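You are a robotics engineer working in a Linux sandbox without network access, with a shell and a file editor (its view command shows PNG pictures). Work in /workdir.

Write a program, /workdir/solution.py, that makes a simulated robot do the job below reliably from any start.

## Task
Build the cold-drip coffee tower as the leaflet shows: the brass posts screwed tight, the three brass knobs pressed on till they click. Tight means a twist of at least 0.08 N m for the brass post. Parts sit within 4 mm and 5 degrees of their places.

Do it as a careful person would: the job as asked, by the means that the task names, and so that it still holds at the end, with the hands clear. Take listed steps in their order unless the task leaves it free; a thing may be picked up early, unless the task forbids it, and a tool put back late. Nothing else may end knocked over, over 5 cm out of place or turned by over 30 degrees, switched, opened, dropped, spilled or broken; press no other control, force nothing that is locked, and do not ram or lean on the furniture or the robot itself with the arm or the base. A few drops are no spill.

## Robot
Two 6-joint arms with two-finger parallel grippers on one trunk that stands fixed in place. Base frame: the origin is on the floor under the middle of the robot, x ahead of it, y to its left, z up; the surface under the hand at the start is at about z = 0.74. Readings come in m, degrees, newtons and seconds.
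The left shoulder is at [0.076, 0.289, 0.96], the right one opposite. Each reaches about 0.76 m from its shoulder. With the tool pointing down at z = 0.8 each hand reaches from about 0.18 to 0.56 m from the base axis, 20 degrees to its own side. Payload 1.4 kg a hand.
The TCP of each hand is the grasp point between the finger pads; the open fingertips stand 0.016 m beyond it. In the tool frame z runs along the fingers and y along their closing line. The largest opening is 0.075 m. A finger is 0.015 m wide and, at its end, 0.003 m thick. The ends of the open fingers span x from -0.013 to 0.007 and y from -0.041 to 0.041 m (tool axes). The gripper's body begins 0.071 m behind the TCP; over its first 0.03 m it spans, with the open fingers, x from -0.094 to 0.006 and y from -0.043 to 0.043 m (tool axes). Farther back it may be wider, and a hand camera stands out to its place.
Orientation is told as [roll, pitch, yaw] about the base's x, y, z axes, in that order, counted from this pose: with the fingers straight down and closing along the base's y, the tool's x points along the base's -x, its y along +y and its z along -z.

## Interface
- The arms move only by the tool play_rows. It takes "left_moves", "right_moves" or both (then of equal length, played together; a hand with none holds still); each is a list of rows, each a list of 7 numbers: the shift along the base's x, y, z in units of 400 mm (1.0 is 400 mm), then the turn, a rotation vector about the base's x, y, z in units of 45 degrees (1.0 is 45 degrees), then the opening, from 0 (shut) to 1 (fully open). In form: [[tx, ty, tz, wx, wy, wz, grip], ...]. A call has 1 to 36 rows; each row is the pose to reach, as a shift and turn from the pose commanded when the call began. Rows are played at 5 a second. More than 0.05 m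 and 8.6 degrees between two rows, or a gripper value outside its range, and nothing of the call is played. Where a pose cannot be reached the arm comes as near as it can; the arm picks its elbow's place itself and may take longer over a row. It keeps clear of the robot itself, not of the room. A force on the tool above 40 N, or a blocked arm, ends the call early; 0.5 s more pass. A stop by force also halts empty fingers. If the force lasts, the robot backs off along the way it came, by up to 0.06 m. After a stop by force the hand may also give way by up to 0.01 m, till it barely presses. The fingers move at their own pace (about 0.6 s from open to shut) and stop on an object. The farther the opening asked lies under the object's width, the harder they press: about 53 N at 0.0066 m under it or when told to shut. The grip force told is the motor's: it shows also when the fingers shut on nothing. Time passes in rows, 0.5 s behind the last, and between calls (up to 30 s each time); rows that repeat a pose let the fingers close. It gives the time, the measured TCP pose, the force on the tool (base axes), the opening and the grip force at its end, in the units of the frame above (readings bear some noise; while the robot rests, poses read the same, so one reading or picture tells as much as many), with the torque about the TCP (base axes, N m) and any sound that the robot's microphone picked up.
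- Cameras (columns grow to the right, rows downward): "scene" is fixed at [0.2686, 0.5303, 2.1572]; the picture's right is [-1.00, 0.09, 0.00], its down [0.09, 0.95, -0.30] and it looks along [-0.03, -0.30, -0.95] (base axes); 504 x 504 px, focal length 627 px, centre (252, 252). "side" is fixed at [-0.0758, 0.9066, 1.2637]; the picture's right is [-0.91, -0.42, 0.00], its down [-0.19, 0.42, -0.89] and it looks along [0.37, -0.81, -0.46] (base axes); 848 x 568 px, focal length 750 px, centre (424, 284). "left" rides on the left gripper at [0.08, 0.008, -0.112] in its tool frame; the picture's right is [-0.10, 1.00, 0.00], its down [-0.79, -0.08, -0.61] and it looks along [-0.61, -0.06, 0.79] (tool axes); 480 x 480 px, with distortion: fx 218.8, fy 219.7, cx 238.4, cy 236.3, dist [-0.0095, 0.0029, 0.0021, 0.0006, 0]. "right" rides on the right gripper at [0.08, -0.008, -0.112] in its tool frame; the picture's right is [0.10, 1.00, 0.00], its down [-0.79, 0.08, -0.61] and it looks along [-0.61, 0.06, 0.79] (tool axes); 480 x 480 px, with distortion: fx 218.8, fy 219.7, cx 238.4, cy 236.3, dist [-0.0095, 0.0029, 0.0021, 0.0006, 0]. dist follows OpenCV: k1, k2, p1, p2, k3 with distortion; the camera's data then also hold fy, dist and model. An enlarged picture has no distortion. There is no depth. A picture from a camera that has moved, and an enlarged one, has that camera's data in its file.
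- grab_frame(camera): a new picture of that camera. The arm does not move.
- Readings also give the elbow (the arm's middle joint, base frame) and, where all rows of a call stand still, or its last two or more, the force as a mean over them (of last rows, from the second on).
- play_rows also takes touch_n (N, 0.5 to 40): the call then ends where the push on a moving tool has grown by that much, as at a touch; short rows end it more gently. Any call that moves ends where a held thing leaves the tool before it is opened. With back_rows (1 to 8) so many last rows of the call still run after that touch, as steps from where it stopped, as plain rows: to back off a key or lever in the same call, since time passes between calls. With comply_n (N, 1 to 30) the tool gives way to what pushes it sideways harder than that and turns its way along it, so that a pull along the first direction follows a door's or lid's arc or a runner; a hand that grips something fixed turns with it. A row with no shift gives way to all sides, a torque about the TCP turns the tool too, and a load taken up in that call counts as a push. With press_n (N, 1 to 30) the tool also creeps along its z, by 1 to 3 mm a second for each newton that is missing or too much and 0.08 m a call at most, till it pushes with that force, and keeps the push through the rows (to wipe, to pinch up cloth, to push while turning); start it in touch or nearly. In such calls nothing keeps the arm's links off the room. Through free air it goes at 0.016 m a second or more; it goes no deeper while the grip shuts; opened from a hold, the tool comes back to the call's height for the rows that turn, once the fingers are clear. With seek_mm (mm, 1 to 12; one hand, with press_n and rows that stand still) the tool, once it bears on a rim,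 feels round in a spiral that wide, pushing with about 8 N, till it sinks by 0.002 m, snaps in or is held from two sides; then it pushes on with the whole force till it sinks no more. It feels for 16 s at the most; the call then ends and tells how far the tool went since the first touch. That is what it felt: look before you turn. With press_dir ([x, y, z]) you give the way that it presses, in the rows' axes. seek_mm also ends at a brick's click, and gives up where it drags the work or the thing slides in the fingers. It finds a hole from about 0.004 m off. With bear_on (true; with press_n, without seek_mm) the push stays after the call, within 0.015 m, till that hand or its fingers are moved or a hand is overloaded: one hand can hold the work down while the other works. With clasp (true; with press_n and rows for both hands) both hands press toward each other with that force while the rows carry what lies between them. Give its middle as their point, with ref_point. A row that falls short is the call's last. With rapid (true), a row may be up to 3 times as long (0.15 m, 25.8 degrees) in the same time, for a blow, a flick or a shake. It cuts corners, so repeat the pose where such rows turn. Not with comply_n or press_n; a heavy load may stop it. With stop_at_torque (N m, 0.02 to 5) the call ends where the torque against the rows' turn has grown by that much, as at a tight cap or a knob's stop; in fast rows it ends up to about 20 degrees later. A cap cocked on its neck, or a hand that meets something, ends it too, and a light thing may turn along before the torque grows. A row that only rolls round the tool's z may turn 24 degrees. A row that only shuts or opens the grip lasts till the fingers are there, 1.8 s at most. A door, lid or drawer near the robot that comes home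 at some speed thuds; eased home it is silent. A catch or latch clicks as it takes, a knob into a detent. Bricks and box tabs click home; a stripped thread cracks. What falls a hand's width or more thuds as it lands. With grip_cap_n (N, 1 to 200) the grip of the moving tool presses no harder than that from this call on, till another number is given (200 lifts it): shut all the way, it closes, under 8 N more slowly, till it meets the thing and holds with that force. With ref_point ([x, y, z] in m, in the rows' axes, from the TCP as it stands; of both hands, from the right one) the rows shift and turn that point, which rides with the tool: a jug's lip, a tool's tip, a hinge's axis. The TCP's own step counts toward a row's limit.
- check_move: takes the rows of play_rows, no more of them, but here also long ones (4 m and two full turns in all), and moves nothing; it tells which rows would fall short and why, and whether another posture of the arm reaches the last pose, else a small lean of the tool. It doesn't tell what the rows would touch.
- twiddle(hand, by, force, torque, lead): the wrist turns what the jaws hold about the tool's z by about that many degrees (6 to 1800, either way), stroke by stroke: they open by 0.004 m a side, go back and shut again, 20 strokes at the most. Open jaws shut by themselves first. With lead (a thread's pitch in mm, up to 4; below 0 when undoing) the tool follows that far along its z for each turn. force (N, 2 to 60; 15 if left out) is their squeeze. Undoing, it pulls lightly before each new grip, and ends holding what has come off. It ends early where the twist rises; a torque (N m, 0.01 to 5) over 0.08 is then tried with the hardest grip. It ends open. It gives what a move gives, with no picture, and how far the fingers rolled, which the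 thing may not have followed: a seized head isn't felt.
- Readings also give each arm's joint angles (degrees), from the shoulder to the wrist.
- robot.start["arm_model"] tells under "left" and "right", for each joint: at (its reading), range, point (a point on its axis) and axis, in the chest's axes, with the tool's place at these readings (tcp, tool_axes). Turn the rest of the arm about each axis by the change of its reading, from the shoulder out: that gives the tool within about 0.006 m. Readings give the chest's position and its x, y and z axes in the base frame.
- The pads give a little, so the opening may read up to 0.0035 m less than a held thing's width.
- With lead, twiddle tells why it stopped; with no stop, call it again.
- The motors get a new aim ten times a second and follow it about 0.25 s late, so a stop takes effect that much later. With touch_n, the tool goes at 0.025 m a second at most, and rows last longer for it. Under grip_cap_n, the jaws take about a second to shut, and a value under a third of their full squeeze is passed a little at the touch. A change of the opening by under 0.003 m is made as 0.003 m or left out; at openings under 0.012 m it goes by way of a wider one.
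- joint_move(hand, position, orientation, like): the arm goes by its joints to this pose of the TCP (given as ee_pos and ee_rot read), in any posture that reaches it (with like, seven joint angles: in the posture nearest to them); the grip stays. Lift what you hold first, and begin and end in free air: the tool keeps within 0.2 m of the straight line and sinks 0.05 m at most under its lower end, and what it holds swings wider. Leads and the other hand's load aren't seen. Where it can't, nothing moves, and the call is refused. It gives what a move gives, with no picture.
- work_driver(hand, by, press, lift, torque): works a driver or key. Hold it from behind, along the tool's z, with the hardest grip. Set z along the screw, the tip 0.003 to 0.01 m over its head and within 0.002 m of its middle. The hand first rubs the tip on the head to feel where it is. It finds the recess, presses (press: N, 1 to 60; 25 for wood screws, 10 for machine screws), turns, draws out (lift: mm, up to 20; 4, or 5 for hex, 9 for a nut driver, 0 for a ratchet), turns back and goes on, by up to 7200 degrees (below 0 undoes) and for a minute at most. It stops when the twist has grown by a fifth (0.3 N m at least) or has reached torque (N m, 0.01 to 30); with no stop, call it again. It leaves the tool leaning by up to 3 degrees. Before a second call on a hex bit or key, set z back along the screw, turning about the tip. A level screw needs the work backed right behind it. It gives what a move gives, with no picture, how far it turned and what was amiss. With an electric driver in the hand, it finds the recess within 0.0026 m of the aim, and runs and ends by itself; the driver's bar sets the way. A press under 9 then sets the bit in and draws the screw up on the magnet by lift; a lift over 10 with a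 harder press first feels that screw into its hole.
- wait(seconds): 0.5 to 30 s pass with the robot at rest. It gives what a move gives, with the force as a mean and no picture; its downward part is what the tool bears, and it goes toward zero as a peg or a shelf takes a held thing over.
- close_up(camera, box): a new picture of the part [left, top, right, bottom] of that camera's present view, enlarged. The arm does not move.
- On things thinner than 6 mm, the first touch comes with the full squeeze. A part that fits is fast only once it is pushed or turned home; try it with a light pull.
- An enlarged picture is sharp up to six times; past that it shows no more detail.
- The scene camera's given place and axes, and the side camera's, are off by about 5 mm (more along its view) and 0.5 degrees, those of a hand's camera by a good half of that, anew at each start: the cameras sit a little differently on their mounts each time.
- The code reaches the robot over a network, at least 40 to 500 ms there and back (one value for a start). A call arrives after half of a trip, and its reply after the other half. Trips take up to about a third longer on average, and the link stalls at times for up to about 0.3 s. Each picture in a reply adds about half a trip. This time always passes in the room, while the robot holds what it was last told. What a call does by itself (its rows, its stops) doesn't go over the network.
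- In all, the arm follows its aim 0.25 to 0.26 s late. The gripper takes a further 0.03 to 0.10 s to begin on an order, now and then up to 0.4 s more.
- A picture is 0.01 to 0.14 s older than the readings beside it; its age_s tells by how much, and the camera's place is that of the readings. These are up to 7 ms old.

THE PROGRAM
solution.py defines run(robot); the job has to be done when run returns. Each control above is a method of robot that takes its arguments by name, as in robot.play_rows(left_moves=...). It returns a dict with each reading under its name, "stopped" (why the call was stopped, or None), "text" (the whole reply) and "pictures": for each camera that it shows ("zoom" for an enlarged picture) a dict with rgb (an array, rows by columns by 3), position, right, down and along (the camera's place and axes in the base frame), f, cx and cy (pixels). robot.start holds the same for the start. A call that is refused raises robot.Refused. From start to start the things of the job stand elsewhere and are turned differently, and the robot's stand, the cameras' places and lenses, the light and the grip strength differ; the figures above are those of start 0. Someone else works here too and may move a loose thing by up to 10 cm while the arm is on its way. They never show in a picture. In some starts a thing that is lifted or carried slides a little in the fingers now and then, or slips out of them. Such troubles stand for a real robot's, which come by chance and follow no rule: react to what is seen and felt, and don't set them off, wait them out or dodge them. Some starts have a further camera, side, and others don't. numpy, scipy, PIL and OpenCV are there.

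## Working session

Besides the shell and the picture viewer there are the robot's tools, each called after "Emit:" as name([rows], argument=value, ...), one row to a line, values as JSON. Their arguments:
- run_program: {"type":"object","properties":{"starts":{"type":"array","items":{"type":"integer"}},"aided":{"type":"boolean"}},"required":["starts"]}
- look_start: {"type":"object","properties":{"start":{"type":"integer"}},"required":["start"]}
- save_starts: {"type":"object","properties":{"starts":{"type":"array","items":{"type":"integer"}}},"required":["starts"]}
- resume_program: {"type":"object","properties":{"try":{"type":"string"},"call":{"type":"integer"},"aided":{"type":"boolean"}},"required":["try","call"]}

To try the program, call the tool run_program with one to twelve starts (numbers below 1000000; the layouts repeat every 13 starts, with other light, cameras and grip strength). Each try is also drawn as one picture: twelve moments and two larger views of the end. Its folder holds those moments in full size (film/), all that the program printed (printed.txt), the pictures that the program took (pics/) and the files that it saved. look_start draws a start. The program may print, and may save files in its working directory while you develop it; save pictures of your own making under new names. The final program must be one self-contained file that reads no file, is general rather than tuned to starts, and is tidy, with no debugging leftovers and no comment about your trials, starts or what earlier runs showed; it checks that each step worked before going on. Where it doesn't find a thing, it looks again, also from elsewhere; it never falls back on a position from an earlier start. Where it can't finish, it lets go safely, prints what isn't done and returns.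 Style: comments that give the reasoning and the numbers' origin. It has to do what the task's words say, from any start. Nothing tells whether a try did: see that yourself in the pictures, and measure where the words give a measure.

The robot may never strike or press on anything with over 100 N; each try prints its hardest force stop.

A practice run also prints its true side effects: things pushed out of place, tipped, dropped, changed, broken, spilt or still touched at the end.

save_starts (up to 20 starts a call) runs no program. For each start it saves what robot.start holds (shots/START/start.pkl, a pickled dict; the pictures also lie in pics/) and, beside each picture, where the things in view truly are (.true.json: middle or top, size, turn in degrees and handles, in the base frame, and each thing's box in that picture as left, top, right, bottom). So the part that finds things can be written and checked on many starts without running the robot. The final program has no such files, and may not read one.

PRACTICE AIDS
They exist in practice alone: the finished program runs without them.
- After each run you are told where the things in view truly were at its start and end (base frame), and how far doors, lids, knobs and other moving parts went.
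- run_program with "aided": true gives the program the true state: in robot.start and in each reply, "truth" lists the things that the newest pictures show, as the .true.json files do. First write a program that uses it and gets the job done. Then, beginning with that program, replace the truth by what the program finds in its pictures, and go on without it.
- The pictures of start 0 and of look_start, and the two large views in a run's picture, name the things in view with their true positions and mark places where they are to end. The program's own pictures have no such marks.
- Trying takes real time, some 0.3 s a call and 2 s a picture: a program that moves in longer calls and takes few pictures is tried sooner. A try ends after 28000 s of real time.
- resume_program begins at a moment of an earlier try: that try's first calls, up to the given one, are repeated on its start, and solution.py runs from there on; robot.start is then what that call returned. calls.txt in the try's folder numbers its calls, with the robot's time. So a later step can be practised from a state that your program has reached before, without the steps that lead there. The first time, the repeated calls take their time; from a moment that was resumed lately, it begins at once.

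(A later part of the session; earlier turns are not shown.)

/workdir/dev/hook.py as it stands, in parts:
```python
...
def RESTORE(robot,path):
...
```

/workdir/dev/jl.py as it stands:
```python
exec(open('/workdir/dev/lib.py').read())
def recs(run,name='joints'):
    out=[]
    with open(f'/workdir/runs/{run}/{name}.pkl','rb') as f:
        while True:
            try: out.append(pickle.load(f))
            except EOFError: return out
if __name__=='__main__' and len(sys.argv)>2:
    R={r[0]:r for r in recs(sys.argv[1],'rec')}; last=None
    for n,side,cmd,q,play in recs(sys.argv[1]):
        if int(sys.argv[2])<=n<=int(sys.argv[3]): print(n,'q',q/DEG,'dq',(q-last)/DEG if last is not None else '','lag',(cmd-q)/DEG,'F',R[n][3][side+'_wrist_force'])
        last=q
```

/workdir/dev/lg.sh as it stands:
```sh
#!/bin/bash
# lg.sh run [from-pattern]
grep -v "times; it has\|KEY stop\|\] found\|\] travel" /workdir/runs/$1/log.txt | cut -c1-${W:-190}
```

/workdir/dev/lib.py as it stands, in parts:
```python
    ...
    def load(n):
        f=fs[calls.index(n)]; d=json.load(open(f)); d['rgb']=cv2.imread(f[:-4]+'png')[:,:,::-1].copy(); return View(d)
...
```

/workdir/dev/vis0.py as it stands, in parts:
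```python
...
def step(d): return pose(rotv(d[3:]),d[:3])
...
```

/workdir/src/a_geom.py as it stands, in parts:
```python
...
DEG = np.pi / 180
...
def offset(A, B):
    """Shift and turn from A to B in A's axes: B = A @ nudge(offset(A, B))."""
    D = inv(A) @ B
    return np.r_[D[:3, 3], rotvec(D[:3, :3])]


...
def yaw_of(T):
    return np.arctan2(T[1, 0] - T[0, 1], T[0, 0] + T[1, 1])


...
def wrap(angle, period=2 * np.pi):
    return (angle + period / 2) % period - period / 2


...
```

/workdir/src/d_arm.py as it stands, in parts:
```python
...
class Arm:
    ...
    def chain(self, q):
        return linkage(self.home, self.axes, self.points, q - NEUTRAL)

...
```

View /workdir/runs/024_start62/film.png

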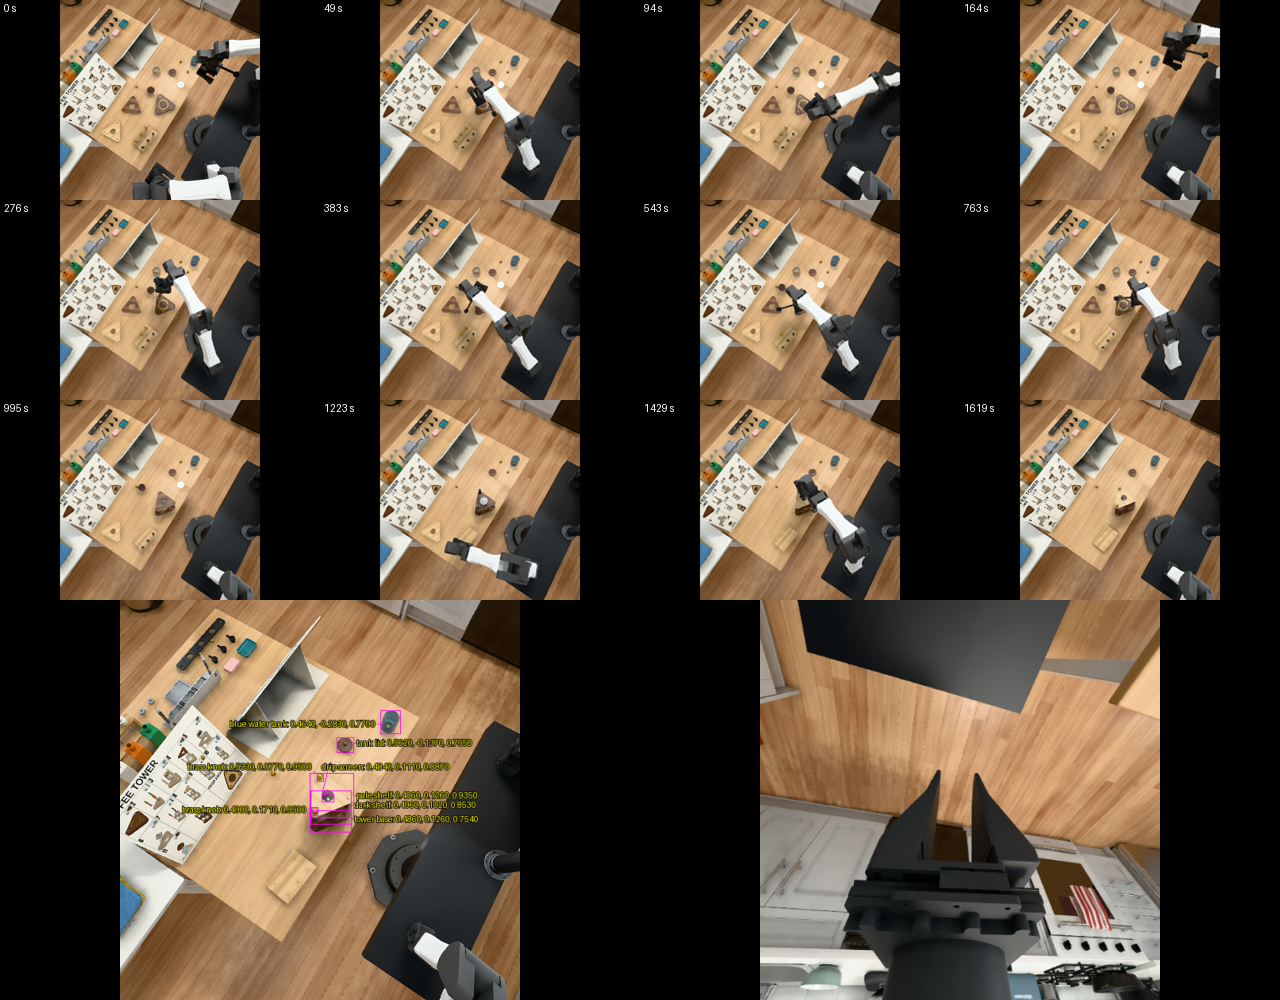

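```bash
cd /workdir; W=150 dev/lg.sh 024_start61 | awk '/checkpoint 12/{f=1} f' | grep -v "held\|land\|dip\|lifted\|gripped\|locate" | sed 's/ w [0-9.]* g.*//' | head -130
```

```text
[877 1426] ==== checkpoint 12
[877 1426] PICK knob right cost 0.61 tilt 38 tip 5 [385.99  10.41 740.  ]
[894 1466]   tower 0.59 [ 0.04 -0.95 -0.78  0.01  0.14  0.17]
[899 1470]   tower 0.57 [ 0.16 -0.01  0.19  0.01  0.03 -0.12] close 0.52 [-0.07 -0.3   0.15]
[902 1475]   push 8 [-0.21  0.62 -3.34] F [ 5.3  2.8 10.7] M [0.01 0.   0.02]
[903 1477]   push 11 [-2.57 -0.58 -3.86] F [4.  2.4 9.2] M [ 0.1  -0.08  0.01]
[904 1478]   push 14 [-4.83 -0.92 -5.9 ] F [-3.5 -2.7  9.3] M [ 0.1  -0.03  0.06]
[905 1479] !! HEARD snap
[905 1479]   push 16 [-3.63  0.14 -7.21] F [-2.1 -0.8 10.8] M [ 0.13 -0.16  0.06]
[911 1484]   tower 0.61 [-0.9   0.58 -1.12 -0.08  0.06 -0.48] close 0.60 [-0.07 -0.21  0.19]
[911 1484] INSPECT knob 0.58 [-0.16  0.01  0.12  0.08 -0.14  0.  ]
[911 1484] ==== checkpoint 13
[911 1484] PICK knob right cost 0.46 tilt 38 tip 5 [ 698.62 -208.62  740.  ]
[928 1515]   tower 0.65 [ 2.22 -1.44  0.37 -0.08 -0.08 -0.32]
[933 1520]   tower 0.66 [-1.64  1.25  1.24  0.06 -0.1   0.24] close 0.60 [ 0.11  0.04 -0.05]
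[936 1525]   push 8 [-1.21 -0.57 -1.91] F [1.2 1.6 7.9] M [-0.02 -0.01  0.  ]
[937 1526]   push 11 [-2.44 -0.86 -2.76] F [-2.7 -1.2  7.6] M [ 0.07 -0.03  0.09]
[938 1528]   push 14 [-3.19 -0.73 -3.42] F [ 5.7  3.  12.8] M [ 0.04  0.01 -0.03]
[939 1529] !! HEARD snap
[939 1529]   push 17 [-4.11 -1.04 -6.15] F [-5.  -3.6 12.3] M [ 0.14 -0.08  0.01]
[945 1534]   tower 0.63 [ 0.12  0.95  0.23 -0.18  0.1  -0.21] close 0.69 [-0.07 -0.04  0.06]
[945 1534] INSPECT knob 0.59 [-0.05 -0.08  0.03  0.2   0.1   0.  ]
[945 1534] ==== checkpoint 14
[945 1534] PICK knob left cost 1.42 tilt 52 tip 5 [659.5   -5.07 740.  ]
[965 1579]   tower 0.64 [-0.41  1.47  0.97 -0.29  0.06  0.81]
[970 1583]   tower 0.65 [-0.01  0.27 -0.09 -0.19  0.11  0.02] close 0.63 [ 0.1  -0.01 -0.05]
[977 1593]   push 8 [-1.45  0.55 -2.05] F [ 1.8 -2.3  7.1] M [-0.01 -0.03  0.01]
[978 1594]   push 10 [-1.82  0.55 -2.91] F [-2.3  2.2  7.4] M [-0.1  -0.11  0.  ]
[979 1595]   push 13 [-2.81  1.07 -3.98] F [ 2.3 -0.9 10.6] M [-0.04 -0.04 -0.06]
[980 1596]   push 15 [-3.01  1.15 -5.06] F [ 2.5 -2.5 12.9] M [-0.05  0.   -0.05]
[981 1598] !! STOPPED stopped in row 2 (left hand): the arm was blocked; the commanded pose is now the measured 
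[988 1605]   tower 0.67 [-0.77 -0.88  1.23 -0.26  0.07 -0.18] close 0.74 [ 0.09 -0.   -0.1 ]
[988 1605] INSPECT knob 0.65 [ 0.01  0.02  1.4  -0.   -0.22 -0.  ]
[988 1605] PRESS ON TOP right 1.1421222046592612
[993 1626]   tower 0.62 [ 3.19 -3.31 -0.29  0.05  0.01 -0.07]
[1003 1637]   push 8 [-1.57 -0.5  -2.44] F [-2.4 -1.4  6.4] M [0.02 0.05 0.02]
[1004 1638]   push 11 [-2.14 -0.73 -3.12] F [-5.2 -3.2  7.6] M [ 0.13  0.01 -0.02]
[1005 1640]   push 14 [-2.49 -0.39 -3.38] F [-0.8 -0.4  9.7] M [ 0.08  0.05 -0.01]
[1006 1641]   push 17 [-3.83 -0.73 -4.19] F [-3.8 -1.4 11. ] M [0.06 0.04 0.04]
[1007 1642]   push 20 [-4.13 -1.06 -5.54] F [-2.6 -0.5 14.2] M [0.08 0.04 0.  ]
[1008 1643]   push 24 [-5.78 -1.56 -8.19] F [ 1.4  2.1 21.7] M [0.08 0.13 0.02]
[1009 1644]   push 27 [-5.46 -1.16 -7.68] F [-4.1 -2.4 20.3] M [ 0.17  0.04 -0.06]
[1010 1646]   push 30 [-6.48 -1.36 -9.11] F [-0.7 -0.5 24.6] M [ 0.13  0.06 -0.03]
[1011 1647]   push 33 [ -7.54  -1.32 -13.43] F [ 2.8  1.7 27.9] M [0.12 0.06 0.01]
[1012 1648]   push 36 [ -9.48  -1.04 -14.7 ] F [-2.8 -1.1 26.6] M [ 0.18 -0.02  0.06]
[1017 1652]   tower 0.62 [-1.06  1.72 -0.25  0.01  0.01  0.26] close 0.60 [-0.16 -0.11  0.08]
[1017 1652] INSPECT knob 0.57 [ 0.1  -0.28  1.06 -0.02  0.03 -0.  ]
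[1017 1652] !! SETBACK Trouble('the knob does not get fast')
[1021 1659]   tower 0.64 [ 1.36 -1.76 -0.44 -0.01 -0.02 -0.26] close 0.64 [-0.06 -0.    0.08]
[1021 1659] INSPECT knob 0.59 [ 0.11 -0.28  1.13  0.08  0.06 -0.  ]
[1021 1659] PRESS ON TOP right 1.1390387595624487
[1024 1666]   tower 0.61 [-1.21  1.6  -0.4  -0.03  0.03  0.33]
[1031 1675]   push 8 [-1.71 -0.9  -2.69] F [-1.3 -1.8  7.1] M [0.03 0.05 0.03]
[1032 1676]   push 11 [-1.74 -0.84 -3.2 ] F [ 0.  -0.8  9.2] M [0.08 0.08 0.05]
[1033 1677]   push 14 [-2.58 -1.21 -3.95] F [-0.1 -0.1 13. ] M [0.07 0.1  0.06]
[1034 1678]   push 17 [-3.12 -1.22 -5.11] F [ 1.2  1.3 16.4] M [0.07 0.11 0.05]
[1035 1680]   push 20 [-4.39 -0.6  -5.35] F [ 1.5  0.  17.5] M [ 0.05  0.15 -0.01]
[1036 1681]   push 24 [-5.53 -0.77 -6.3 ] F [-3.  -1.2 17.4] M [ 0.13  0.12 -0.03]
[1037 1682]   push 27 [-6.94 -1.05 -8.22] F [ 2.3  1.4 22.6] M [ 0.11  0.11 -0.02]
[1038 1683]   push 30 [-7.55 -1.38 -9.47] F [-2.6 -2.9 22.7] M [0.23 0.09 0.  ]
[1039 1684]   push 33 [ -9.55  -0.88 -14.18] F [ 0.1 -1.3 25.6] M [0.18 0.   0.  ]
[1040 1685]   push 36 [-10.22  -0.93 -14.77] F [-1.  -0.8 27.9] M [0.22 0.   0.03]
[1045 1690]   tower 0.61 [-0.49  0.97 -0.23 -0.08  0.    0.14] close 0.52 [-0.09  0.03 -0.02]
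[1045 1690] INSPECT knob 0.51 [ 0.11 -0.22  0.6  -0.   -0.05 -0.  ]
[1045 1690] !! SETBACK Trouble('the knob does not get fast')
[1049 1697]   tower 0.62 [ 1.29 -2.16 -0.12 -0.12 -0.03 -0.39] close 0.62 [-0.05  0.07  0.06]
[1049 1697] INSPECT knob 0.56 [ 0.22 -0.49  0.69  0.14  0.1  -0.  ]
[1049 1697] PRESS ON TOP right 1.1389520927955148
[1052 1704]   tower 0.62 [-1.03  1.36 -0.25 -0.11  0.04  0.08]
[1058 1711]   push 8 [-0.78 -0.03 -2.5 ] F [0.3 0.3 7.1] M [ 0.05  0.04 -0.03]
[1059 1712]   push 11 [-3.45 -1.14 -2.78] F [-4.9 -2.9  4.4] M [0.09 0.03 0.01]
[1060 1714]   push 14 [-2.27  0.04 -4.16] F [-2.1 -0.4 10.7] M [ 0.08  0.01 -0.01]
[1061 1715]   push 17 [-3.69  1.   -5.62] F [-3.7 -2.2 15.3] M [0.13 0.09 0.02]
[1062 1716]   push 20 [-4.28 -0.1  -5.56] F [-0.7  0.8 18.2] M [ 0.11  0.13 -0.01]
[1063 1717]   push 24 [-4.69  0.55 -6.21] F [-3.2 -2.8 17.8] M [0.14 0.06 0.  ]
[1064 1718]   push 27 [-5.97 -0.21 -8.58] F [ 1.6  0.8 22.1] M [0.12 0.13 0.01]
[1065 1720]   push 30 [-6.38 -0.2  -9.07] F [ 1.  -0.3 24.9] M [0.15 0.13 0.  ]
[1066 1721]   push 33 [ -7.48  -0.1  -14.14] F [ 0.9  0.1 26.1] M [0.21 0.02 0.03]
[1067 1722]   push 36 [ -8.46   0.08 -14.86] F [-0.1  0.5 27.6] M [ 0.23 -0.02  0.01]
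[1072 1726]   tower 0.62 [-0.32  0.61 -0.17 -0.07  0.01  0.16] close 0.57 [-0.02  0.01 -0.12]
[1072 1726] INSPECT knob 0.57 [ 0.2  -0.47  0.71 -0.02  0.02  0.  ]
[1072 1726] !! SETBACK Trouble('the knob does not get fast')
[1076 1734]   tower 0.65 [ 0.24 -1.1   0.02  0.   -0.03  0.03] close 0.71 [-0.07  0.15  0.05]
[1076 1734] INSPECT knob 0.58 [ 0.18 -0.4   0.89  0.22  0.11 -0.  ]
[1076 1734] PRESS ON TOP right 1.1366330763374608
[1079 1741]   tower 0.62 [ 0.19  0.08 -0.15 -0.15  0.02 -0.14]
[1083 1746]   push 8 [-0.94 -0.09 -2.74] F [3.8 2.4 9.7] M [ 0.03  0.04 -0.02]
[1084 1748]   push 11 [-2.03 -0.7  -3.48] F [-1.6 -0.7  9.2] M [0.09 0.02 0.03]
[1085 1749]   push 14 [-2.44 -0.45 -4.04] F [-2.6 -2.3 10.5] M [ 0.05  0.06 -0.03]
[1086 1750]   push 17 [-3.   -0.73 -4.9 ] F [-1.7 -1.4 14.3] M [ 0.07  0.07 -0.01]
[1087 1751]   push 20 [-3.27 -0.88 -5.42] F [ 0.   0.3 17.3] M [ 0.08  0.06 -0.02]
[1088 1752]   push 24 [-4.96 -1.19 -6.42] F [-3.2 -1.5 17.9] M [ 0.1   0.05 -0.02]
[1089 1753] !! HEARD snap
[1089 1753]   push 27 [-5.85 -1.03 -9.15] F [-0.9  0.1 20.4] M [ 0.07  0.15 -0.02]
[1094 1758]   tower 0.61 [-0.65  0.33 -0.67 -0.02  0.05 -0.28] close 0.54 [ 0.01 -0.18 -0.02]
[1094 1758] INSPECT knob 0.5 [ 0.23 -0.3   0.4   0.05 -0.02  0.  ]
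[1094 1758] ==== checkpoint 15
[1094 1758] PICK tank right cost 0.52 tilt 38 tip 52 [ 593.8  -306.03  740.  ]
[1111 1789]   tower 0.58 [ 2.18 -1.75 -0.37  0.05  0.03 -0.15]
[1116 1793]   tower 0.58 [-0.21  0.33  0.79  0.09 -0.03 -0.04] close 0.58 [ 0.05  0.05 -0.01]
[1125 1805]    down 0.0 [ 0.77 -0.81  0.21] F [5.2 2.6 2.8] M [ 0.    0.1  -0.07]
[1130 1809]   tower 0.61 [-0.85  0.07 -0.31 -0.01  0.05  0.19] close 0.58 [ 0.09  0.13 -0.09]
[1130 1809] INSPECT tank 0.58 [ 1.55 -0.14 -0.02 -0.19 -0.15 -0.  ]
[1130 1809] ==== checkpoint 16
[1130 1809] PICK lid right cost 0.59 tilt 45 tip 16 [ 503.18 -396.1   740.  ]
[1145 1839]   tower 0.60 [ 1.   -1.05 -0.2  -0.04  0.02 -0.15]
[1150 1843]   tower 0.60 [-1.71  1.54  0.58 -0.06 -0.02  0.22] close 0.59 [ 0.05  0.   -0.05]
[1150 1843]   into tank 0.65 [ 0.51 -0.87 -0.08  0.03  0.12  0.  ]
[1159 1854]   tower 0.60 [-0.07 -0.1  -0.36 -0.06 -0.05 -0.02] close 0.62 [ 0.07  0.01 -0.07]
[1159 1854] INSPECT lid 0.64 [ 1.38  0.1  -0.27 -0.16  0.17 -0.  ]
```

```bash
cd /workdir; cat > dev/an41.py <<'E'
exec(open('/workdir/dev/lib.py').read())
import glob
for d in sorted(glob.glob(f'runs/{sys.argv[1]}_start*')):
    out=[]; 
    for f in sorted(glob.glob(d+'/ck*.pkl')):
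        n,st,arms=pickle.load(open(f,'rb')); 
        if not out: y0=yaw_of(st['base'])
        out.append('%.1f'%(wrap(yaw_of(st['base'])-y0)/DEG))
    L=open(d+'/log.txt').read().split('==== checkpoint')[1:]
    print(d[-2:],' '.join(out),'| goes',' '.join(str(x.count('  land')) for x in L))
E
python3 dev/an41.py 024
```

```text
52 0.0 0.2 0.1 -0.5 0.2 -0.2 -0.0 0.1 -0.2 0.0 0.1 -0.3 -0.2 -0.1 0.2 -0.3 | goes 1 1 1 2 1 1 1 1 1 1 2 1 1 1 1 1
53 0.0 0.0 0.2 -0.1 -0.2 -0.2 -0.3 -0.2 -0.3 -0.6 -0.2 -0.1 -0.0 -0.7 -0.4 -0.5 | goes 1 1 1 1 1 1 1 1 1 1 1 1 1 1 1 1
54 0.0 -1.7 -0.8 -1.0 | goes 1 2 1 0
55 0.0 0.6 0.1 -0.4 -0.1 -0.0 -0.1 -0.2 -0.1 0.2 -0.2 0.4 0.3 0.0 0.1 0.7 | goes 1 1 1 1 1 1 1 1 1 1 1 1 1 1 1 1
56 0.0 -2.6 -2.4 -2.1 -2.4 -2.2 -2.1 -2.2 -2.2 -1.5 -2.0 -2.4 -2.0 -2.4 -2.3 -2.3 | goes 1 1 1 1 1 1 1 2 1 1 1 2 2 2 1 1
58 0.0 -0.8 -1.5 -1.5 -1.7 -1.7 -1.7 -1.7 -1.9 -1.6 -1.8 -1.7 -1.5 -1.9 -1.7 -1.9 | goes 1 1 1 1 1 1 1 1 1 1 1 1 1 1 1 1
59 0.0 0.6 0.4 0.9 0.7 0.7 0.8 0.7 0.7 0.8 0.9 0.6 0.6 0.7 0.4 0.5 | goes 1 1 1 1 1 1 1 1 1 1 2 1 1 1 1 1
60 0.0 -3.5 -5.0 -4.7 -5.1 -4.9 -5.0 -5.1 -5.2 -4.5 -4.7 -4.8 -4.4 -4.9 -5.1 -5.1 | goes 1 1 1 1 1 1 1 1 1 1 1 1 1 1 1 1
61 0.0 -4.2 -7.5 -8.7 -8.9 -8.9 -9.0 -8.9 -9.1 -8.5 -8.6 -8.6 -9.1 -9.4 -9.1 -9.1 | goes 3 3 3 1 1 1 1 1 1 1 1 1 1 1 1 1
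62 0.0 -2.2 0.6 -0.4 -0.3 -0.1 -0.2 -0.0 -0.2 0.0 -0.2 -0.3 -0.3 0.1 | goes 3 1 1 1 1 1 1 8 1 1 8 1 1 0
63 0.0 0.1 -0.3 -0.2 -0.2 -0.3 -0.3 -0.5 -0.2 -0.2 -0.2 -0.2 -0.2 0.1 -0.2 -0.3 | goes 1 1 1 1 1 1 1 1 1 1 1 1 1 1 1 1
64 0.0 -0.3 -0.7 -0.2 0.1 0.2 0.0 -0.0 -0.0 -0.0 0.0 0.3 0.4 0.3 0.2 0.2 | goes 2 1 1 1 1 1 1 2 1 1 1 1 1 1 1 1
```

```bash
cd /workdir; sed -n '/^\[1003 /,/^\[1012 /p' runs/024_start61/log.txt | cut -c1-140;  sed -n '/^\[1083 /,/^\[1089 1753\]   push/p' runs/024_start61/log.txt | cut -c1-140; python3 dev/jl.py 024_start61 1002 1013 | cut -c1-200; python3 dev/jl.py 024_start61 977 982| cut -c1-200;  python3 dev/jl.py 024_start62 1076 1080| cut -c1-200; python3 dev/jl.py 024_start62 1223 1227| cut -c1-200
```

```text
[1003 1637]   push 8 [-1.57 -0.5  -2.44] F [-2.4 -1.4  6.4] M [0.02 0.05 0.02] w 7.0 g 0
[1004 1638]   push 11 [-2.14 -0.73 -3.12] F [-5.2 -3.2  7.6] M [ 0.13  0.01 -0.02] w 7.0 g 0
[1005 1640]   push 14 [-2.49 -0.39 -3.38] F [-0.8 -0.4  9.7] M [ 0.08  0.05 -0.01] w 7.0 g 0
[1006 1641]   push 17 [-3.83 -0.73 -4.19] F [-3.8 -1.4 11. ] M [0.06 0.04 0.04] w 7.0 g 0
[1007 1642]   push 20 [-4.13 -1.06 -5.54] F [-2.6 -0.5 14.2] M [0.08 0.04 0.  ] w 7.0 g 1
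[1008 1643]   push 24 [-5.78 -1.56 -8.19] F [ 1.4  2.1 21.7] M [0.08 0.13 0.02] w 7.0 g 0
[1009 1644]   push 27 [-5.46 -1.16 -7.68] F [-4.1 -2.4 20.3] M [ 0.17  0.04 -0.06] w 7.0 g 0
[1010 1646]   push 30 [-6.48 -1.36 -9.11] F [-0.7 -0.5 24.6] M [ 0.13  0.06 -0.03] w 7.0 g 0
[1011 1647]   push 33 [ -7.54  -1.32 -13.43] F [ 2.8  1.7 27.9] M [0.12 0.06 0.01] w 7.0 g 1
[1012 1648]   push 36 [ -9.48  -1.04 -14.7 ] F [-2.8 -1.1 26.6] M [ 0.18 -0.02  0.06] w 7.0 g 0
[1083 1746]   push 8 [-0.94 -0.09 -2.74] F [3.8 2.4 9.7] M [ 0.03  0.04 -0.02] w 8.0 g 0
[1084 1748]   push 11 [-2.03 -0.7  -3.48] F [-1.6 -0.7  9.2] M [0.09 0.02 0.03] w 8.0 g 0
[1085 1749]   push 14 [-2.44 -0.45 -4.04] F [-2.6 -2.3 10.5] M [ 0.05  0.06 -0.03] w 8.0 g 0
[1086 1750]   push 17 [-3.   -0.73 -4.9 ] F [-1.7 -1.4 14.3] M [ 0.07  0.07 -0.01] w 8.0 g 1
[1087 1751]   push 20 [-3.27 -0.88 -5.42] F [ 0.   0.3 17.3] M [ 0.08  0.06 -0.02] w 8.0 g 0
[1088 1752]   push 24 [-4.96 -1.19 -6.42] F [-3.2 -1.5 17.9] M [ 0.1   0.05 -0.02] w 8.0 g 1
[1089 1753] !! HEARD snap
[1089 1753]   push 27 [-5.85 -1.03 -9.15] F [-0.9  0.1 20.4] M [ 0.07  0.15 -0.02] w 8.2 g 2
1002 q [28.76 37.17 54.88 65.93 92.91 -0.2 ] dq [-0.46 -2.58  5.91 -5.19 -1.28 -0.01] lag [-0.37 -0.95  0.9  -0.49 -0.54  0.  ] F [9.2, 5.1, 4.6]
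1003 q [28.9  37.2  55.29 65.99 92.8  -0.2 ] dq [ 0.15  0.04  0.42  0.06 -0.12  0.  ] lag [-0.15  2.57  1.28  2.19 -0.25  0.09] F [-2.4, -1.4, 6.4]
1004 q [28.82 37.29 55.27 66.17 92.89 -0.1 ] dq [-0.09  0.09 -0.03  0.18  0.1   0.1 ] lag [-0.36  3.5   1.45  2.89 -0.1   0.03] F [-5.2, -3.2, 7.6]
1005 q [28.88 37.31 55.29 66.18 92.61 -0.2 ] dq [ 0.06  0.02  0.02  0.02 -0.29 -0.1 ] lag [-0.12  3.6   2.08  3.22 -0.34 -0.19] F [-0.8, -0.4, 9.7]
1006 q [28.71 37.5  55.09 66.68 92.4   0.  ] dq [-0.17  0.19 -0.2   0.5  -0.21  0.2 ] lag [-0.25  4.42  2.95  3.6   0.12  0.01] F [-3.8, -1.4, 11.0]
1007 q [28.92 37.91 54.67 67.15 92.39 -0.2 ] dq [ 0.21  0.41 -0.42  0.47 -0.   -0.2 ] lag [-0.16  5.03  4.03  4.01 -0.02 -0.12] F [-2.6, -0.5, 14.2]
1008 q [28.72 37.34 56.2  66.28 92.29 -0.1 ] dq [-0.2  -0.57  1.54 -0.88 -0.1   0.1 ] lag [-0.26  6.61  4.19  5.76 -0.06  0.18] F [1.4, 2.1, 21.7]
1009 q [28.8  37.88 55.15 67.05 92.2  -0.2 ] dq [ 0.08  0.54 -1.05  0.78 -0.09 -0.1 ] lag [-0.05  7.08  4.86  5.86 -0.11 -0.04] F [-4.1, -2.4, 20.3]
1010 q [28.84 37.91 55.4  67.09 92.08 -0.2 ] dq [ 0.04  0.03  0.25  0.04 -0.11  0.  ] lag [-0.09  8.07  5.28  6.7  -0.14  0.36] F [-0.7, -0.5, 24.6]
1011 q [28.82 38.36 55.57 67.19 91.89 -0.2 ] dq [-0.02  0.45  0.17  0.1  -0.19 -0.  ] lag [-0.07  8.64  5.77  7.47 -0.09  0.4 ] F [2.8, 1.7, 27.9]
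1012 q [28.84 38.5  55.57 67.57 91.59  0.2 ] dq [ 0.01  0.14  0.    0.38 -0.31  0.4 ] lag [-0.08  9.52  6.42  7.97  0.07  0.03] F [-2.8, -1.1, 26.6]
1013 q [28.9  37.38 53.96 66.16 93.1  -0.5 ] dq [ 0.06 -1.11 -1.61 -1.41  1.51 -0.7 ] lag [-0.01 -1.18  0.74 -1.02  0.21 -0.06] F [-7.0, -5.1, -4.9]
977 q [44.18 28.95 84.79 14.3  95.21  3.6 ] dq [ 0.05  0.05  0.11  0.32 -0.08  0.1 ] lag [-0.05  2.93  2.17  6.88 -0.26 -0.08] F [1.8, -2.3, 7.1]
978 q [44.11 29.09 84.61 14.61 95.1   3.6 ] dq [-0.08  0.13 -0.18  0.31 -0.11  0.  ] lag [ 0.02  3.67  2.49  8.03 -0.25 -0.08] F [-2.3, 2.2, 7.4]
979 q [44.21 29.1  84.63 14.92 95.2   3.6 ] dq [0.11 0.01 0.02 0.31 0.1  0.  ] lag [-0.08  3.65  3.67  9.84 -0.05 -0.07] F [2.3, -0.9, 10.6]
980 q [44.18 29.1  84.88 14.68 95.11  3.7 ] dq [-0.03  0.    0.25 -0.24 -0.09  0.1 ] lag [-0.05  4.53  4.09 12.22 -0.46 -0.17] F [2.5, -2.5, 12.9]
981 q [44.13 28.87 84.78 13.   95.29  3.6 ] dq [-0.05 -0.23 -0.09 -1.68  0.19 -0.1 ] lag [ 0.    5.64  4.33 16.03 -0.35 -0.43] F [0.3, -0.5, 1.1]
1076 q [25.72 25.41 88.9  22.2  92.99  3.8 ] dq [ 0.05 -0.19  0.83 -0.88  0.08 -0.1 ] lag [-0.05  2.92  1.27  6.73 -0.26  0.08] F [-0.2, -0.3, 7.3]
1077 q [25.72 25.64 88.39 23.17 93.09  3.7 ] dq [-0.    0.24 -0.51  0.98  0.1  -0.1 ] lag [-0.05  4.46  1.97  8.37 -0.42  0.17] F [-2.0, 2.1, 7.7]
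1078 q [25.71 25.65 88.43 23.2  93.    3.8 ] dq [-0.01  0.    0.04  0.03 -0.1   0.1 ] lag [-0.04  4.53  2.64  9.05 -0.77  0.43] F [0.7, 0.4, 11.0]
1079 q [25.68 25.51 88.68 21.08 93.11  3.9 ] dq [-0.03 -0.14  0.25 -2.12  0.11  0.1 ] lag [-0.    5.59  3.1  13.15 -0.55 -0.04] F [0.0, -0.1, 0.0]
1223 q [48.84 48.15 52.61 26.59 93.69  2.6 ] dq [ 0.13  0.12  0.03  0.52 -0.11 -0.1 ] lag [-0.13  3.27  2.28  6.82 -0.13  0.1 ] F [-0.2, -1.4, 6.8]
1224 q [48.75 48.07 52.79 26.7  93.71  2.7 ] dq [-0.09 -0.08  0.18  0.11  0.03  0.09] lag [-0.34  3.29  2.76  8.12  0.17  0.01] F [0.2, 0.5, 7.2]
1225 q [48.8  48.19 52.87 26.78 93.5   2.7 ] dq [ 0.05  0.12  0.09  0.07 -0.22  0.  ] lag [-0.09  5.16  2.81 10.14 -0.07  0.01] F [-3.8, -3.8, 9.9]
1226 q [48.83 48.03 52.59 26.38 93.79  2.7 ] dq [ 0.03 -0.16 -0.28 -0.4   0.29  0.  ] lag [-0.13  5.26  3.75 12.63 -0.04  0.  ] F [1.2, 0.0, 1.0]
```

```bash
cd /workdir; for d in runs/024_start*; do echo -n "${d: -2}: "; awk '/PICK knob/{printf " | t%s",$9} /PRESS ON TOP/{printf " TOP"} /HEARD snap/{h=1} /blocked/{printf " BLK"} / push /{if(h){printf " %s",$4; h=0}}' $d/log.txt; echo; done; W=130 dev/lg.sh 024_start61 | awk '/checkpoint 01/{f=1} /checkpoint 02/{f=0} f' | sed 's/ w [0-9.]* g.*//'
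```

```text
52:  | t23 | t23 17 | t30 23 | t30 17
53:  | t38 20 | t30 23 | t30 | t38 20
54: 
55:  | t38 17 | t23 23 | t30 23
56:  | t23 20 | t23 23 | t30 20
58:  | t23 17 | t23 23 | t30 17
59:  | t23 23 | t15 | t15 20 | t30 23
60:  | t38 20 | t38 20 | t38 20
61:  | t38 16 | t38 17 | t52 BLK TOP TOP TOP TOP 27
62:  | t45 BLK TOP 27 | t52 | t52 BLK
63:  | t30 20 | t23 23 | t38 | t30 20
64:  | t30 TOP 25 | t23 20 | t30 20
[139 224] ==== checkpoint 01
[139 224] PICK brass post left cost 0.71 tilt 45 tip 66 [462.81 203.26 754.  ]
[142 258] locate brass post 0.71 [-1.09 -1.44 -1.78  0.15 -0.01  0.  ]
[145 262]   gripped F [-1.   0.4  1.2] M [-0.01  0.04 -0.02]
[146 264]   lifted F [ 0.   1.6 -2.3] M [-0.01 -0.09 -0.03]
[148 266]   held brass post 0.77 [-0.   -0.26  0.2  -0.08 -0.01 -0.  ] w 14.0
[151 273]   held brass post 0.73 [-0.02 -0.17  0.22 -0.   -0.07 -0.  ] w 14.0
[152 273]   tower 0.80 [-0.79 -0.96 -0.41  0.03  0.1   0.03]
[156 277]   held brass post 0.75 [-0.01 -0.08  0.21  0.05 -0.03  0.  ] w 14.0
[157 277]   tower 0.79 [-0.25 -0.6  -0.95 -0.02  0.17  0.03] close 0.78 [-0.05  0.1   0.1 ]
[160 281]   land [-0.05  0.29 11.  ]
[161 283]    dip [ 1.77  0.27 10.59]
[162 285]    dip [ 4.89  0.41 10.39]
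[165 287]   held brass post 0.74 [-0.16  0.02  0.26  0.13  0.1   0.  ] w 14.0
[166 287]   tower 0.79 [ 0.97  0.25  0.58 -0.04  0.03 -0.04] close 0.79 [-0.02  0.03  0.06]
[172 294]   land [-0.41 -0.19 11.  ]
[173 296]    dip [ 1.66 -0.19  9.17]
[174 297]    dip [ 4.97 -0.35  8.88]
[177 300]   held brass post 0.73 [-0.28  0.12  0.24  0.18  0.15  0.  ] w 14.0
[178 300]   tower 0.79 [ 0.08 -0.17  0.96 -0.07  0.03 -0.05] close 0.80 [-0.04  0.07  0.04]
[186 309]   land [-0.76 -0.11 11.  ]
[187 311]    dip [-0.83 -0.13  5.77]
[188 312]    down 0.0 [ 0.07 -0.46  3.71] F [ 6.3 -2.3 -0.9] M [-0.04 -0.01 -0.06]
[193 317]   tower 0.81 [-0.73 -0.11 -0.04 -0.04  0.03  0.06] close 0.82 [ 0.08 -0.11 -0.07]
[193 317] INSPECT brass post 0.72 [ 0.02  0.02  3.87  0.1   0.41 -0.  ]
[193 317] TIGHTEN right 45.0 109.99999999999997
[199 340]   tower 0.85 [ 1.1   2.17 -0.65 -0.04 -0.02 -0.06]
[204 346]   tower 0.82 [-1.08  0.72 -1.65 -0.03 -0.   -0.  ]
[207 350]   gripped F [7.6 1.7 0.7] M [ 0.01  0.05 -0.02]
[208 354]   stroke 110 lag [ 0.31  1.65 -0.78  1.14  0.14  0.57] F [-6.8 -6.7  0.6] M [ 0.06 -0.07  0.08]
[212 359]   tower 0.83 [ 0.62 -1.57 -1.51 -0.03 -0.02 -0.18]
[219 367]   gripped F [12.3  1.8  1.1] M [-0.12  0.07 -0.06]
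[220 372]   stroke 220 lag [ 0.14  1.73 -0.93  1.17  0.16  0.38] F [-7.5 -7.   0.4] M [0.07 0.05 0.08]
[224 377]   tower 0.83 [-0.02  0.28 -1.19 -0.   -0.05  0.02]
[226 380]   gripped F [-12.5  -2.   -0.1] M [ 0.09 -0.26 -0.01]
[227 384]   stroke 330 lag [ 0.13  1.77 -0.89  1.29  0.01  0.66] F [-6.6 -7.   2.1] M [-0.05  0.23  0.08]
[231 389]   tower 0.83 [-0.03 -0.05 -1.32 -0.01 -0.02  0.03]
[237 396]   settle 4.26544264934184
[238 397]   gripped F [11.1  2.9  2.1] M [-0.1   0.05 -0.02]
[239 401]   stroke 440 lag [ 0.11  1.3  -0.04  0.32  0.09  0.22] F [-11.4  -8.3   1.2] M [ 0.18 -0.17  0.07]
[243 407]   tower 0.82 [ 0.05 -0.06 -1.47 -0.01 -0.03 -0.02]
[248 413]   gripped F [5.7 1.  0.9] M [0.   0.05 0.04]
[249 417]   stroke 550 lag [ 0.19  1.83 -1.08  1.44  0.21  0.7 ] F [-6.6 -6.4  0.3] M [0.04 0.08 0.08]
[253 421]   tower 0.83 [ 0.06  0.11 -1.2  -0.02 -0.02 -0.01]
[256 426]   gripped F [-13.1  -2.7   0.3] M [ 0.11 -0.05  0.03]
[257 430]   stroke 660 lag [ 0.21  1.61 -0.52  0.9   0.23  0.3 ] F [-8.3 -7.7  1.2] M [0.1  0.04 0.08]
[261 435]   tower 0.83 [-0.22 -0.01 -1.36 -0.02 -0.01  0.03]
[265 440]   gripped F [-9.9 -1.4  0.2] M [ 0.04 -0.19 -0.09]
[266 444]   stroke 770 lag [ 0.17  2.21 -1.85  2.33  0.37  1.65] F [-6.1 -6.1  0.9] M [-0.19  0.25  0.06]
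[270 449]   tower 0.83 [ 0.19  0.06 -1.23 -0.01 -0.02 -0.12]
[272 452]   gripped F [4.1 0.9 0.4] M [ 0.03 -0.12  0.  ]
[273 456]   stroke 880 lag [ 0.02  1.48 -0.36  0.61  0.05  0.21] F [-7.6 -6.8  1.5] M [0.04 0.03 0.08]
[277 461]   tower 0.83 [-0.09 -0.03 -1.28 -0.02 -0.03  0.  ]
[283 468]   gripped F [2.7 1.3 0.4] M [-0.03 -0.16 -0.02]
[284 473]   stroke 990 lag [ 0.15  1.41 -0.26  0.67 -0.02  0.46] F [-7.4 -7.8  2. ] M [ 0.02 -0.13  0.08]
[288 478]   tower 0.82 [-0.1  -0.3  -1.38 -0.02 -0.02  0.03]
[294 485]   settle 1.608181373760955
[295 486]   gripped F [7.6 1.6 0.5] M [ 0.03 -0.2  -0.04]
[296 490]   stroke 1100 lag [ 0.2   1.85 -1.08  1.27  0.27  0.51] F [-7.1 -7.   0. ] M [ 0.03 -0.02  0.05]
[300 495]   tower 0.83 [ 0.18  0.18 -1.04 -0.03 -0.04  0.01]
[302 498]   gripped F [ 4.1  1.4 -0.4] M [-0.04  0.02 -0.05]
[303 502]   stroke 1210 lag [ 0.14  1.53 -0.44  0.78  0.01  0.39] F [-7.9 -6.5  0.3] M [ 0.07 -0.01  0.05]
[307 507]   tower 0.83 [-0.14 -0.04 -1.3  -0.03 -0.03 -0.03]
[311 513]   gripped F [ 2.7  1.1 -0.8] M [0.06 0.08 0.04]
[312 517]   stroke 1320 lag [ 0.17  1.39 -0.23  0.67  0.05  0.12] F [-8.7 -8.8  1.6] M [ 0.23 -0.07  0.08]
[314 520]   proof lag [ 0.17  0.87  0.82 -0.08 -0.05 -0.07] F [-8.2 -7.2  0.8] M [ 0.15 -0.21  0.08]
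[318 525]   tower 0.83 [ 0.08 -0.02 -1.21 -0.02 -0.03  0.03]
[321 529]   gripped F [2.6 0.1 0.1] M [ 0.06 -0.02  0.06]
[322 533]   stroke 1430 lag [ 0.18  1.86 -1.11  1.47  0.12  0.58] F [-7.8 -7.8  0. ] M [0.07 0.03 0.17]
[324 536]   proof lag [ 0.23  1.85 -1.16  1.8   0.29  1.  ] F [-5.5 -6.1  0.7] M [0.05 0.11 0.18]
[328 541]   tower 0.83 [-0.15 -0.02 -1.28 -0.03 -0.02 -0.01]
[331 545]   gripped F [10.1  2.1  1.8] M [-0.07  0.11  0.04]
[332 549]   stroke 1540 lag [ 0.43  1.57 -0.51  0.97  0.35  0.9 ] F [-7.8 -8.5  1. ] M [ 0.09 -0.03  0.32]
[334 551]   proof lag [ 0.18  1.86 -1.17  1.64  0.24  0.91] F [-9.5 -9.2  0.6] M [ 0.2  -0.12  0.31]
[339 555]   tower 0.82 [-1.81 -1.34 -0.35 -0.01  0.02 -3.91] close 0.80 [-0.16  0.06  0.48]
[339 555] INSPECT brass post 0.75 [-0.06  0.05  0.12 -0.08  0.32 -0.  ]
```

```bash
cd /workdir; W=150 dev/lg.sh 024_start64 | awk '/checkpoint 12/{f=1} /checkpoint 14/{f=0} f' | grep -v "lifted\|locate\|tower"; for s in 59 55; do W=150 dev/lg.sh 024_start$s | awk '/checkpoint 12/{f=1} /checkpoint 13/{f=0} f' | grep  "push\|INSP\|dip"; done
```

```text
[769 1207] ==== checkpoint 12
[769 1207] PICK knob right cost 0.24 tilt 30 tip 5 [ 509.37 -326.33  740.  ]
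[779 1232]   gripped F [1.8 0.1 0.6] M [0.   0.03 0.  ] w 16.7 g 50
[782 1234]   held knob 0.66 [-0.29  0.17  0.85  0.07  0.16 -0.  ] w 16.7
[785 1244]   held knob 0.65 [ 0.14  0.2   0.55  0.11 -0.11  0.  ] w 16.7
[790 1247]   held knob 0.66 [ 0.07  0.18  0.61  0.1  -0.15  0.  ] w 16.7
[794 1251]   land [-0.26 -0.06  8.  ]
[795 1252]    dip [-1.07  0.22  1.72]
[796 1254]   push 8 [ 0.74  0.35 -1.99] F [2.5 2.5 8.6] M [ 0.04 -0.03  0.01] w 16.7 g 50
[797 1255]   push 11 [ 0.04  0.02 -2.29] F [-1.3 -1.4  6.2] M [ 0.1  -0.08  0.02] w 16.7 g 50
[798 1256]   push 14 [-0.62 -0.46 -3.42] F [-2.8 -2.3 11.3] M [ 0.08 -0.14 -0.07] w 16.7 g 50
[799 1257]   push 17 [-1.06 -0.68 -3.72] F [ 2.3  1.7 13.1] M [ 0.04 -0.1   0.  ] w 16.7 g 49
[800 1258]   push 20 [-1.44 -0.47 -4.73] F [ 0.   0.5 16.2] M [ 0.11 -0.23 -0.01] w 16.7 g 50
[801 1259]   push 23 [-1.65 -0.51 -5.26] F [ 1.4  0.  18.1] M [ 0.1  -0.16  0.01] w 16.7 g 50
[802 1260]   push 26 [-2.66 -1.21 -7.07] F [-1.2 -0.6 19.7] M [ 0.18 -0.24 -0.01] w 16.7 g 50
[808 1266] INSPECT knob 0.62 [-0.12  0.17  1.21  0.06 -0.07 -0.  ]
[808 1266] PRESS ON TOP right 2.0431150181516147
[816 1278]   push 8 [-1.02 -0.81 -2.55] F [2.3 1.1 7.5] M [ 0.02 -0.01  0.01] w 7.1 g 0
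[817 1279]   push 11 [-1.06 -0.84 -2.84] F [0.1 0.5 7.8] M [ 0.01 -0.11 -0.02] w 7.1 g 1
[818 1280]   push 15 [-1.64 -1.19 -3.65] F [ 2.5  1.4 13.2] M [-0.01 -0.02  0.03] w 7.1 g 1
[819 1281]   push 18 [-2.5  -1.71 -4.78] F [ 2.2  1.2 16. ] M [ 0.01 -0.07 -0.01] w 7.1 g 1
[820 1282]   push 22 [-3.07 -2.06 -5.97] F [ 2.8  1.6 19.6] M [-0.02 -0.06  0.01] w 7.1 g 1
[821 1284] !! HEARD snap
[821 1284]   push 25 [-3.82 -2.69 -9.91] F [-1.8 -2.  21.1] M [ 0.05 -0.1   0.  ] w 7.5 g 1
[826 1287] INSPECT knob 0.55 [ 0.01  0.12  0.45  0.05 -0.1   0.  ]
[826 1287] ==== checkpoint 13
[826 1287] PICK knob right cost 0.24 tilt 23 tip 5 [ 310.94 -190.78  740.  ]
[833 1302]   gripped F [0.4 0.9 0.3] M [ 0.   -0.03  0.04] w 17.0 g 50
[836 1304]   held knob 0.62 [-0.52 -0.31  0.74 -0.2   0.43 -0.  ] w 17.0
[839 1312]   held knob 0.61 [-0.29  0.03  0.34  0.11  0.06  0.  ] w 17.0
[844 1316]   held knob 0.62 [-0.19  0.1   0.21  0.17 -0.04 -0.  ] w 17.0
[847 1319]   land [-0.45  0.06  8.  ]
[848 1320]    dip [-0.96  0.07  2.44]
[849 1321]   push 8 [-0.7  -0.28 -2.15] F [0.  0.5 4.1] M [ 0.   -0.02  0.01] w 17.0 g 50
[850 1322]   push 11 [ 0.25  0.1  -2.7 ] F [ 1.2 -0.3  7.2] M [ 0.02 -0.03 -0.01] w 17.0 g 51
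[851 1323]   push 14 [-0.73 -0.34 -3.04] F [0.  0.4 8.6] M [ 0.07 -0.08  0.  ] w 17.0 g 50
[852 1324]   push 17 [-0.48 -0.13 -3.53] F [ 1.9  0.2 12.3] M [-0.02 -0.07  0.01] w 17.0 g 49
[853 1325] !! HEARD snap
[853 1325]   push 20 [-1.28 -0.54 -4.73] F [ 3.3  1.8 15.2] M [ 0.11 -0.1  -0.03] w 17.0 g 50
[859 1330] INSPECT knob 0.54 [0.07 0.04 0.29 0.01 0.02 0.  ]
[708 1246]    dip [-0.55  0.07  1.06]
[709 1247]   push 8 [-0.81 -0.46 -1.43] F [-2.5 -1.2  4.3] M [ 0.03 -0.09 -0.03] w 16.6 g 56
[710 1248]   push 11 [-0.91 -0.29 -1.73] F [2.  1.8 9.3] M [-0.01  0.    0.04] w 16.6 g 55
[711 1249]   push 14 [-1.62 -0.58 -2.28] F [0.  0.4 8.8] M [ 0.03 -0.04  0.02] w 16.6 g 55
[712 1250]   push 17 [-2.14 -0.54 -2.7 ] F [ 0.3 -0.1 12.5] M [ 0.05 -0.06  0.03] w 16.6 g 55
[713 1251]   push 20 [-2.45 -0.85 -3.26] F [ 2.6  2.  17.1] M [-0.01 -0.02 -0.05] w 16.6 g 55
[714 1253]   push 23 [-2.87 -1.05 -4.76] F [ 0.   1.  17.9] M [ 0.07 -0.04  0.03] w 16.6 g 55
[720 1258] INSPECT knob 0.55 [-0.13  0.22 -0.09  0.04 -0.06  0.  ]
[804 1156]    dip [0.32 0.73 0.75]
[805 1157]   push 8 [-0.82  0.93 -2.  ] F [-2.7  1.9  3.9] M [-0.08 -0.13  0.02] w 16.8 g 51
[806 1158]   push 11 [-1.1   0.88 -2.11] F [-0.2  0.4  5.5] M [-0.01 -0.13 -0.04] w 16.8 g 51
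[807 1159]   push 14 [-1.54  1.03 -3.43] F [-1.2  1.  11.9] M [-0.03 -0.09 -0.04] w 16.8 g 51
[808 1160]   push 17 [-2.46  1.75 -5.04] F [-1.8  0.8 11.5] M [-0.04 -0.21  0.08] w 16.8 g 51
[814 1165] INSPECT knob 0.57 [-0.31 -0.58  0.46  0.17 -0.27  0.  ]
```

```bash
cd /workdir; cat > dev/an42.py <<'E'
exec(open('/workdir/dev/jl.py').read().split("if __name__")[0])
import glob,re
rows=[]
for d in sorted(glob.glob('runs/024_start*')):
    run=d[5:]; job=RESTORE(None,sorted(glob.glob(d+'/ck*'))[0]); A={a.side:a for a in job.arms}
    R={r[0]:r for r in recs(run,'rec')}; last={}
    for n,side,cmd,q,play in recs(run):
        a=A[side]; st=R[n][3].get('stopped') if n in R else None
        if side in last:
            qq=last[side][1] if st else q
            e=offset(a.chain(qq)[0],a.chain(cmd)[0]); step=offset(a.chain(last[side][0])[0],a.chain(cmd)[0])
            if norm(e[:3])>.05 and (not st or 'blocked' in st): rows.append((norm(e[:3])*1e3,norm(e[3:])/DEG,norm(step[:3])*1e3,run[-2:],n,(cmd-qq)/DEG,'BLK' if st else ''))
        last[side]=(cmd,q)
for r in sorted(rows,key=lambda r:r[0])[-45:]: print('%.0f mm %.1f deg step %.0f'%r[:3],*r[3:])
E
python3 dev/an42.py; python3 - <<'E'
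import pickle
exec(open('/workdir/dev/jl.py').read().split("if __name__")[0])
R={r[0]:r for r in recs('024_start62','rec')}
print(R[1079][3]['stopped'])
E
```

```text
388 mm 60.1 deg step 667 60 609 [-78.77 -25.89  25.66  18.86 -17.51 -21.82] 
396 mm 75.2 deg step 661 61 649 [-76.02 -23.91  16.8   26.22   1.49  -3.24] 
397 mm 72.1 deg step 639 62 550 [-70.43 -27.42   9.03  46.61  -1.29  -3.06] 
397 mm 90.8 deg step 685 59 682 [-80.48 -19.15  26.83  14.1    5.07   7.19] 
397 mm 66.7 deg step 635 64 147 [ 52.31  26.55 -21.06 -14.47  -5.12 -12.77] 
399 mm 38.4 deg step 783 61 948 [ 29.62  37.48  -7.75 -42.78  -5.26  -3.55] 
401 mm 96.8 deg step 624 56 287 [ 53.17  28.57 -23.66  -4.5   -3.25 -43.89] 
401 mm 40.0 deg step 704 60 805 [ 38.3   42.62 -12.37 -41.94   1.38  -0.77] 
402 mm 53.5 deg step 678 54 145 [ 48.94  17.1   -8.76 -19.35  -0.9   -3.33] 
403 mm 81.5 deg step 636 63 761 [-82.95 -15.09  -1.52  38.97  -1.85  -3.74] 
404 mm 45.0 deg step 685 61 340 [-78.88 -33.44  36.8   11.05 -25.8  -41.04] 
407 mm 72.3 deg step 618 59 144 [ 57.55  17.61  -7.91 -18.07  -5.66 -13.18] 
407 mm 36.2 deg step 781 55 889 [ 34.23  39.03 -13.72 -38.24   1.03  -0.39] 
408 mm 70.9 deg step 676 61 781 [-73.25 -26.95  36.79  14.04  -1.27  -5.75] 
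410 mm 37.6 deg step 723 53 434 [ 39.16  26.95 -18.23 -25.13   3.9    4.01] 
412 mm 84.8 deg step 603 60 176 [ 46.74  32.41 -35.13  -5.52 -17.8  -35.29] 
412 mm 54.5 deg step 704 54 834 [-64.76 -34.27  42.34  17.42 -13.01 -14.1 ] 
415 mm 82.0 deg step 685 64 770 [-83.04 -21.59  31.17   9.91  -1.57  -2.64] 
415 mm 81.6 deg step 693 64 575 [-83.06 -24.92  25.57  14.23  -0.66  -2.44] 
417 mm 45.2 deg step 728 54 661 [ 47.17  27.42 -11.43 -27.46   1.54   3.09] 
418 mm 37.5 deg step 718 62 528 [ 39.82  28.5  -18.01 -26.78   4.12   4.86] 
419 mm 82.7 deg step 700 61 688 [-73.41 -30.32  32.97  16.27   5.56   6.33] 
420 mm 76.9 deg step 681 61 946 [-80.29 -25.58  37.57  10.85  -2.19  -5.94] 
420 mm 82.1 deg step 692 61 878 [-71.9  -21.17  26.39  23.37   9.66   2.93] 
424 mm 80.9 deg step 692 60 174 [-75.45 -30.23  33.07  21.83  -0.96   2.42] 
425 mm 89.8 deg step 691 59 492 [-80.84 -29.69  29.19  18.49   3.85   6.9 ] 
426 mm 64.0 deg step 684 58 145 [ 54.41  27.64 -22.81 -13.93  -3.69  -8.2 ] 
426 mm 52.0 deg step 782 62 613 [ 35.26  42.6  -26.03 -33.87 -11.35  -7.07] 
428 mm 80.7 deg step 709 61 556 [-79.67 -28.11  31.26  15.66   1.14  -0.99] 
429 mm 60.5 deg step 693 56 147 [ 52.5   29.23 -25.43 -12.95  -3.11  -6.55] 
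430 mm 76.6 deg step 700 61 989 [-76.64 -20.3   20.58  31.87  -3.63  -5.18] 
432 mm 82.0 deg step 716 54 323 [-82.13 -25.25  26.24  18.31  -1.32  -1.8 ] 
435 mm 43.9 deg step 741 63 499 [ 43.03  26.6  -17.07 -23.42  -0.11   1.59] 
435 mm 73.5 deg step 748 62 1235 [-71.64 -37.24  51.48  14.48  -0.98  -3.06] 
438 mm 65.3 deg step 690 63 838 [ 56.03  30.14  -7.98 -34.16  -4.6   -6.82] 
443 mm 81.4 deg step 714 54 666 [-83.21 -28.69  27.68  18.68  -1.99  -3.  ] 
445 mm 81.7 deg step 740 63 565 [-84.64 -24.85  27.85  20.77  -2.45  -5.44] 
456 mm 88.8 deg step 738 63 908 [-83.75 -23.32  36.85  15.35   2.72   0.48] 
458 mm 83.0 deg step 747 64 545 [-83.82 -33.96  36.68  18.16  -2.79  -2.7 ] 
458 mm 38.8 deg step 791 63 910 [ 38.42  33.95  -2.78 -43.26   1.53   0.79] 
461 mm 81.3 deg step 747 61 194 [-76.8  -28.2   31.75  26.74   1.55  -0.89] 
471 mm 80.6 deg step 693 61 196 [ 49.37  34.36 -37.7   -7.48 -19.75 -25.49] 
477 mm 89.1 deg step 779 53 455 [-80.64 -29.51  22.24  39.65   3.8    2.42] 
480 mm 70.2 deg step 704 52 142 [ 59.63  20.73 -13.46 -18.12  -4.86  -8.48] 
481 mm 92.4 deg step 766 62 618 [-65.06 -44.01  41.06  34.64  22.27  14.37] 
stopped in row 2 (left hand): the arm was blocked; the commanded pose is now the measured one
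```

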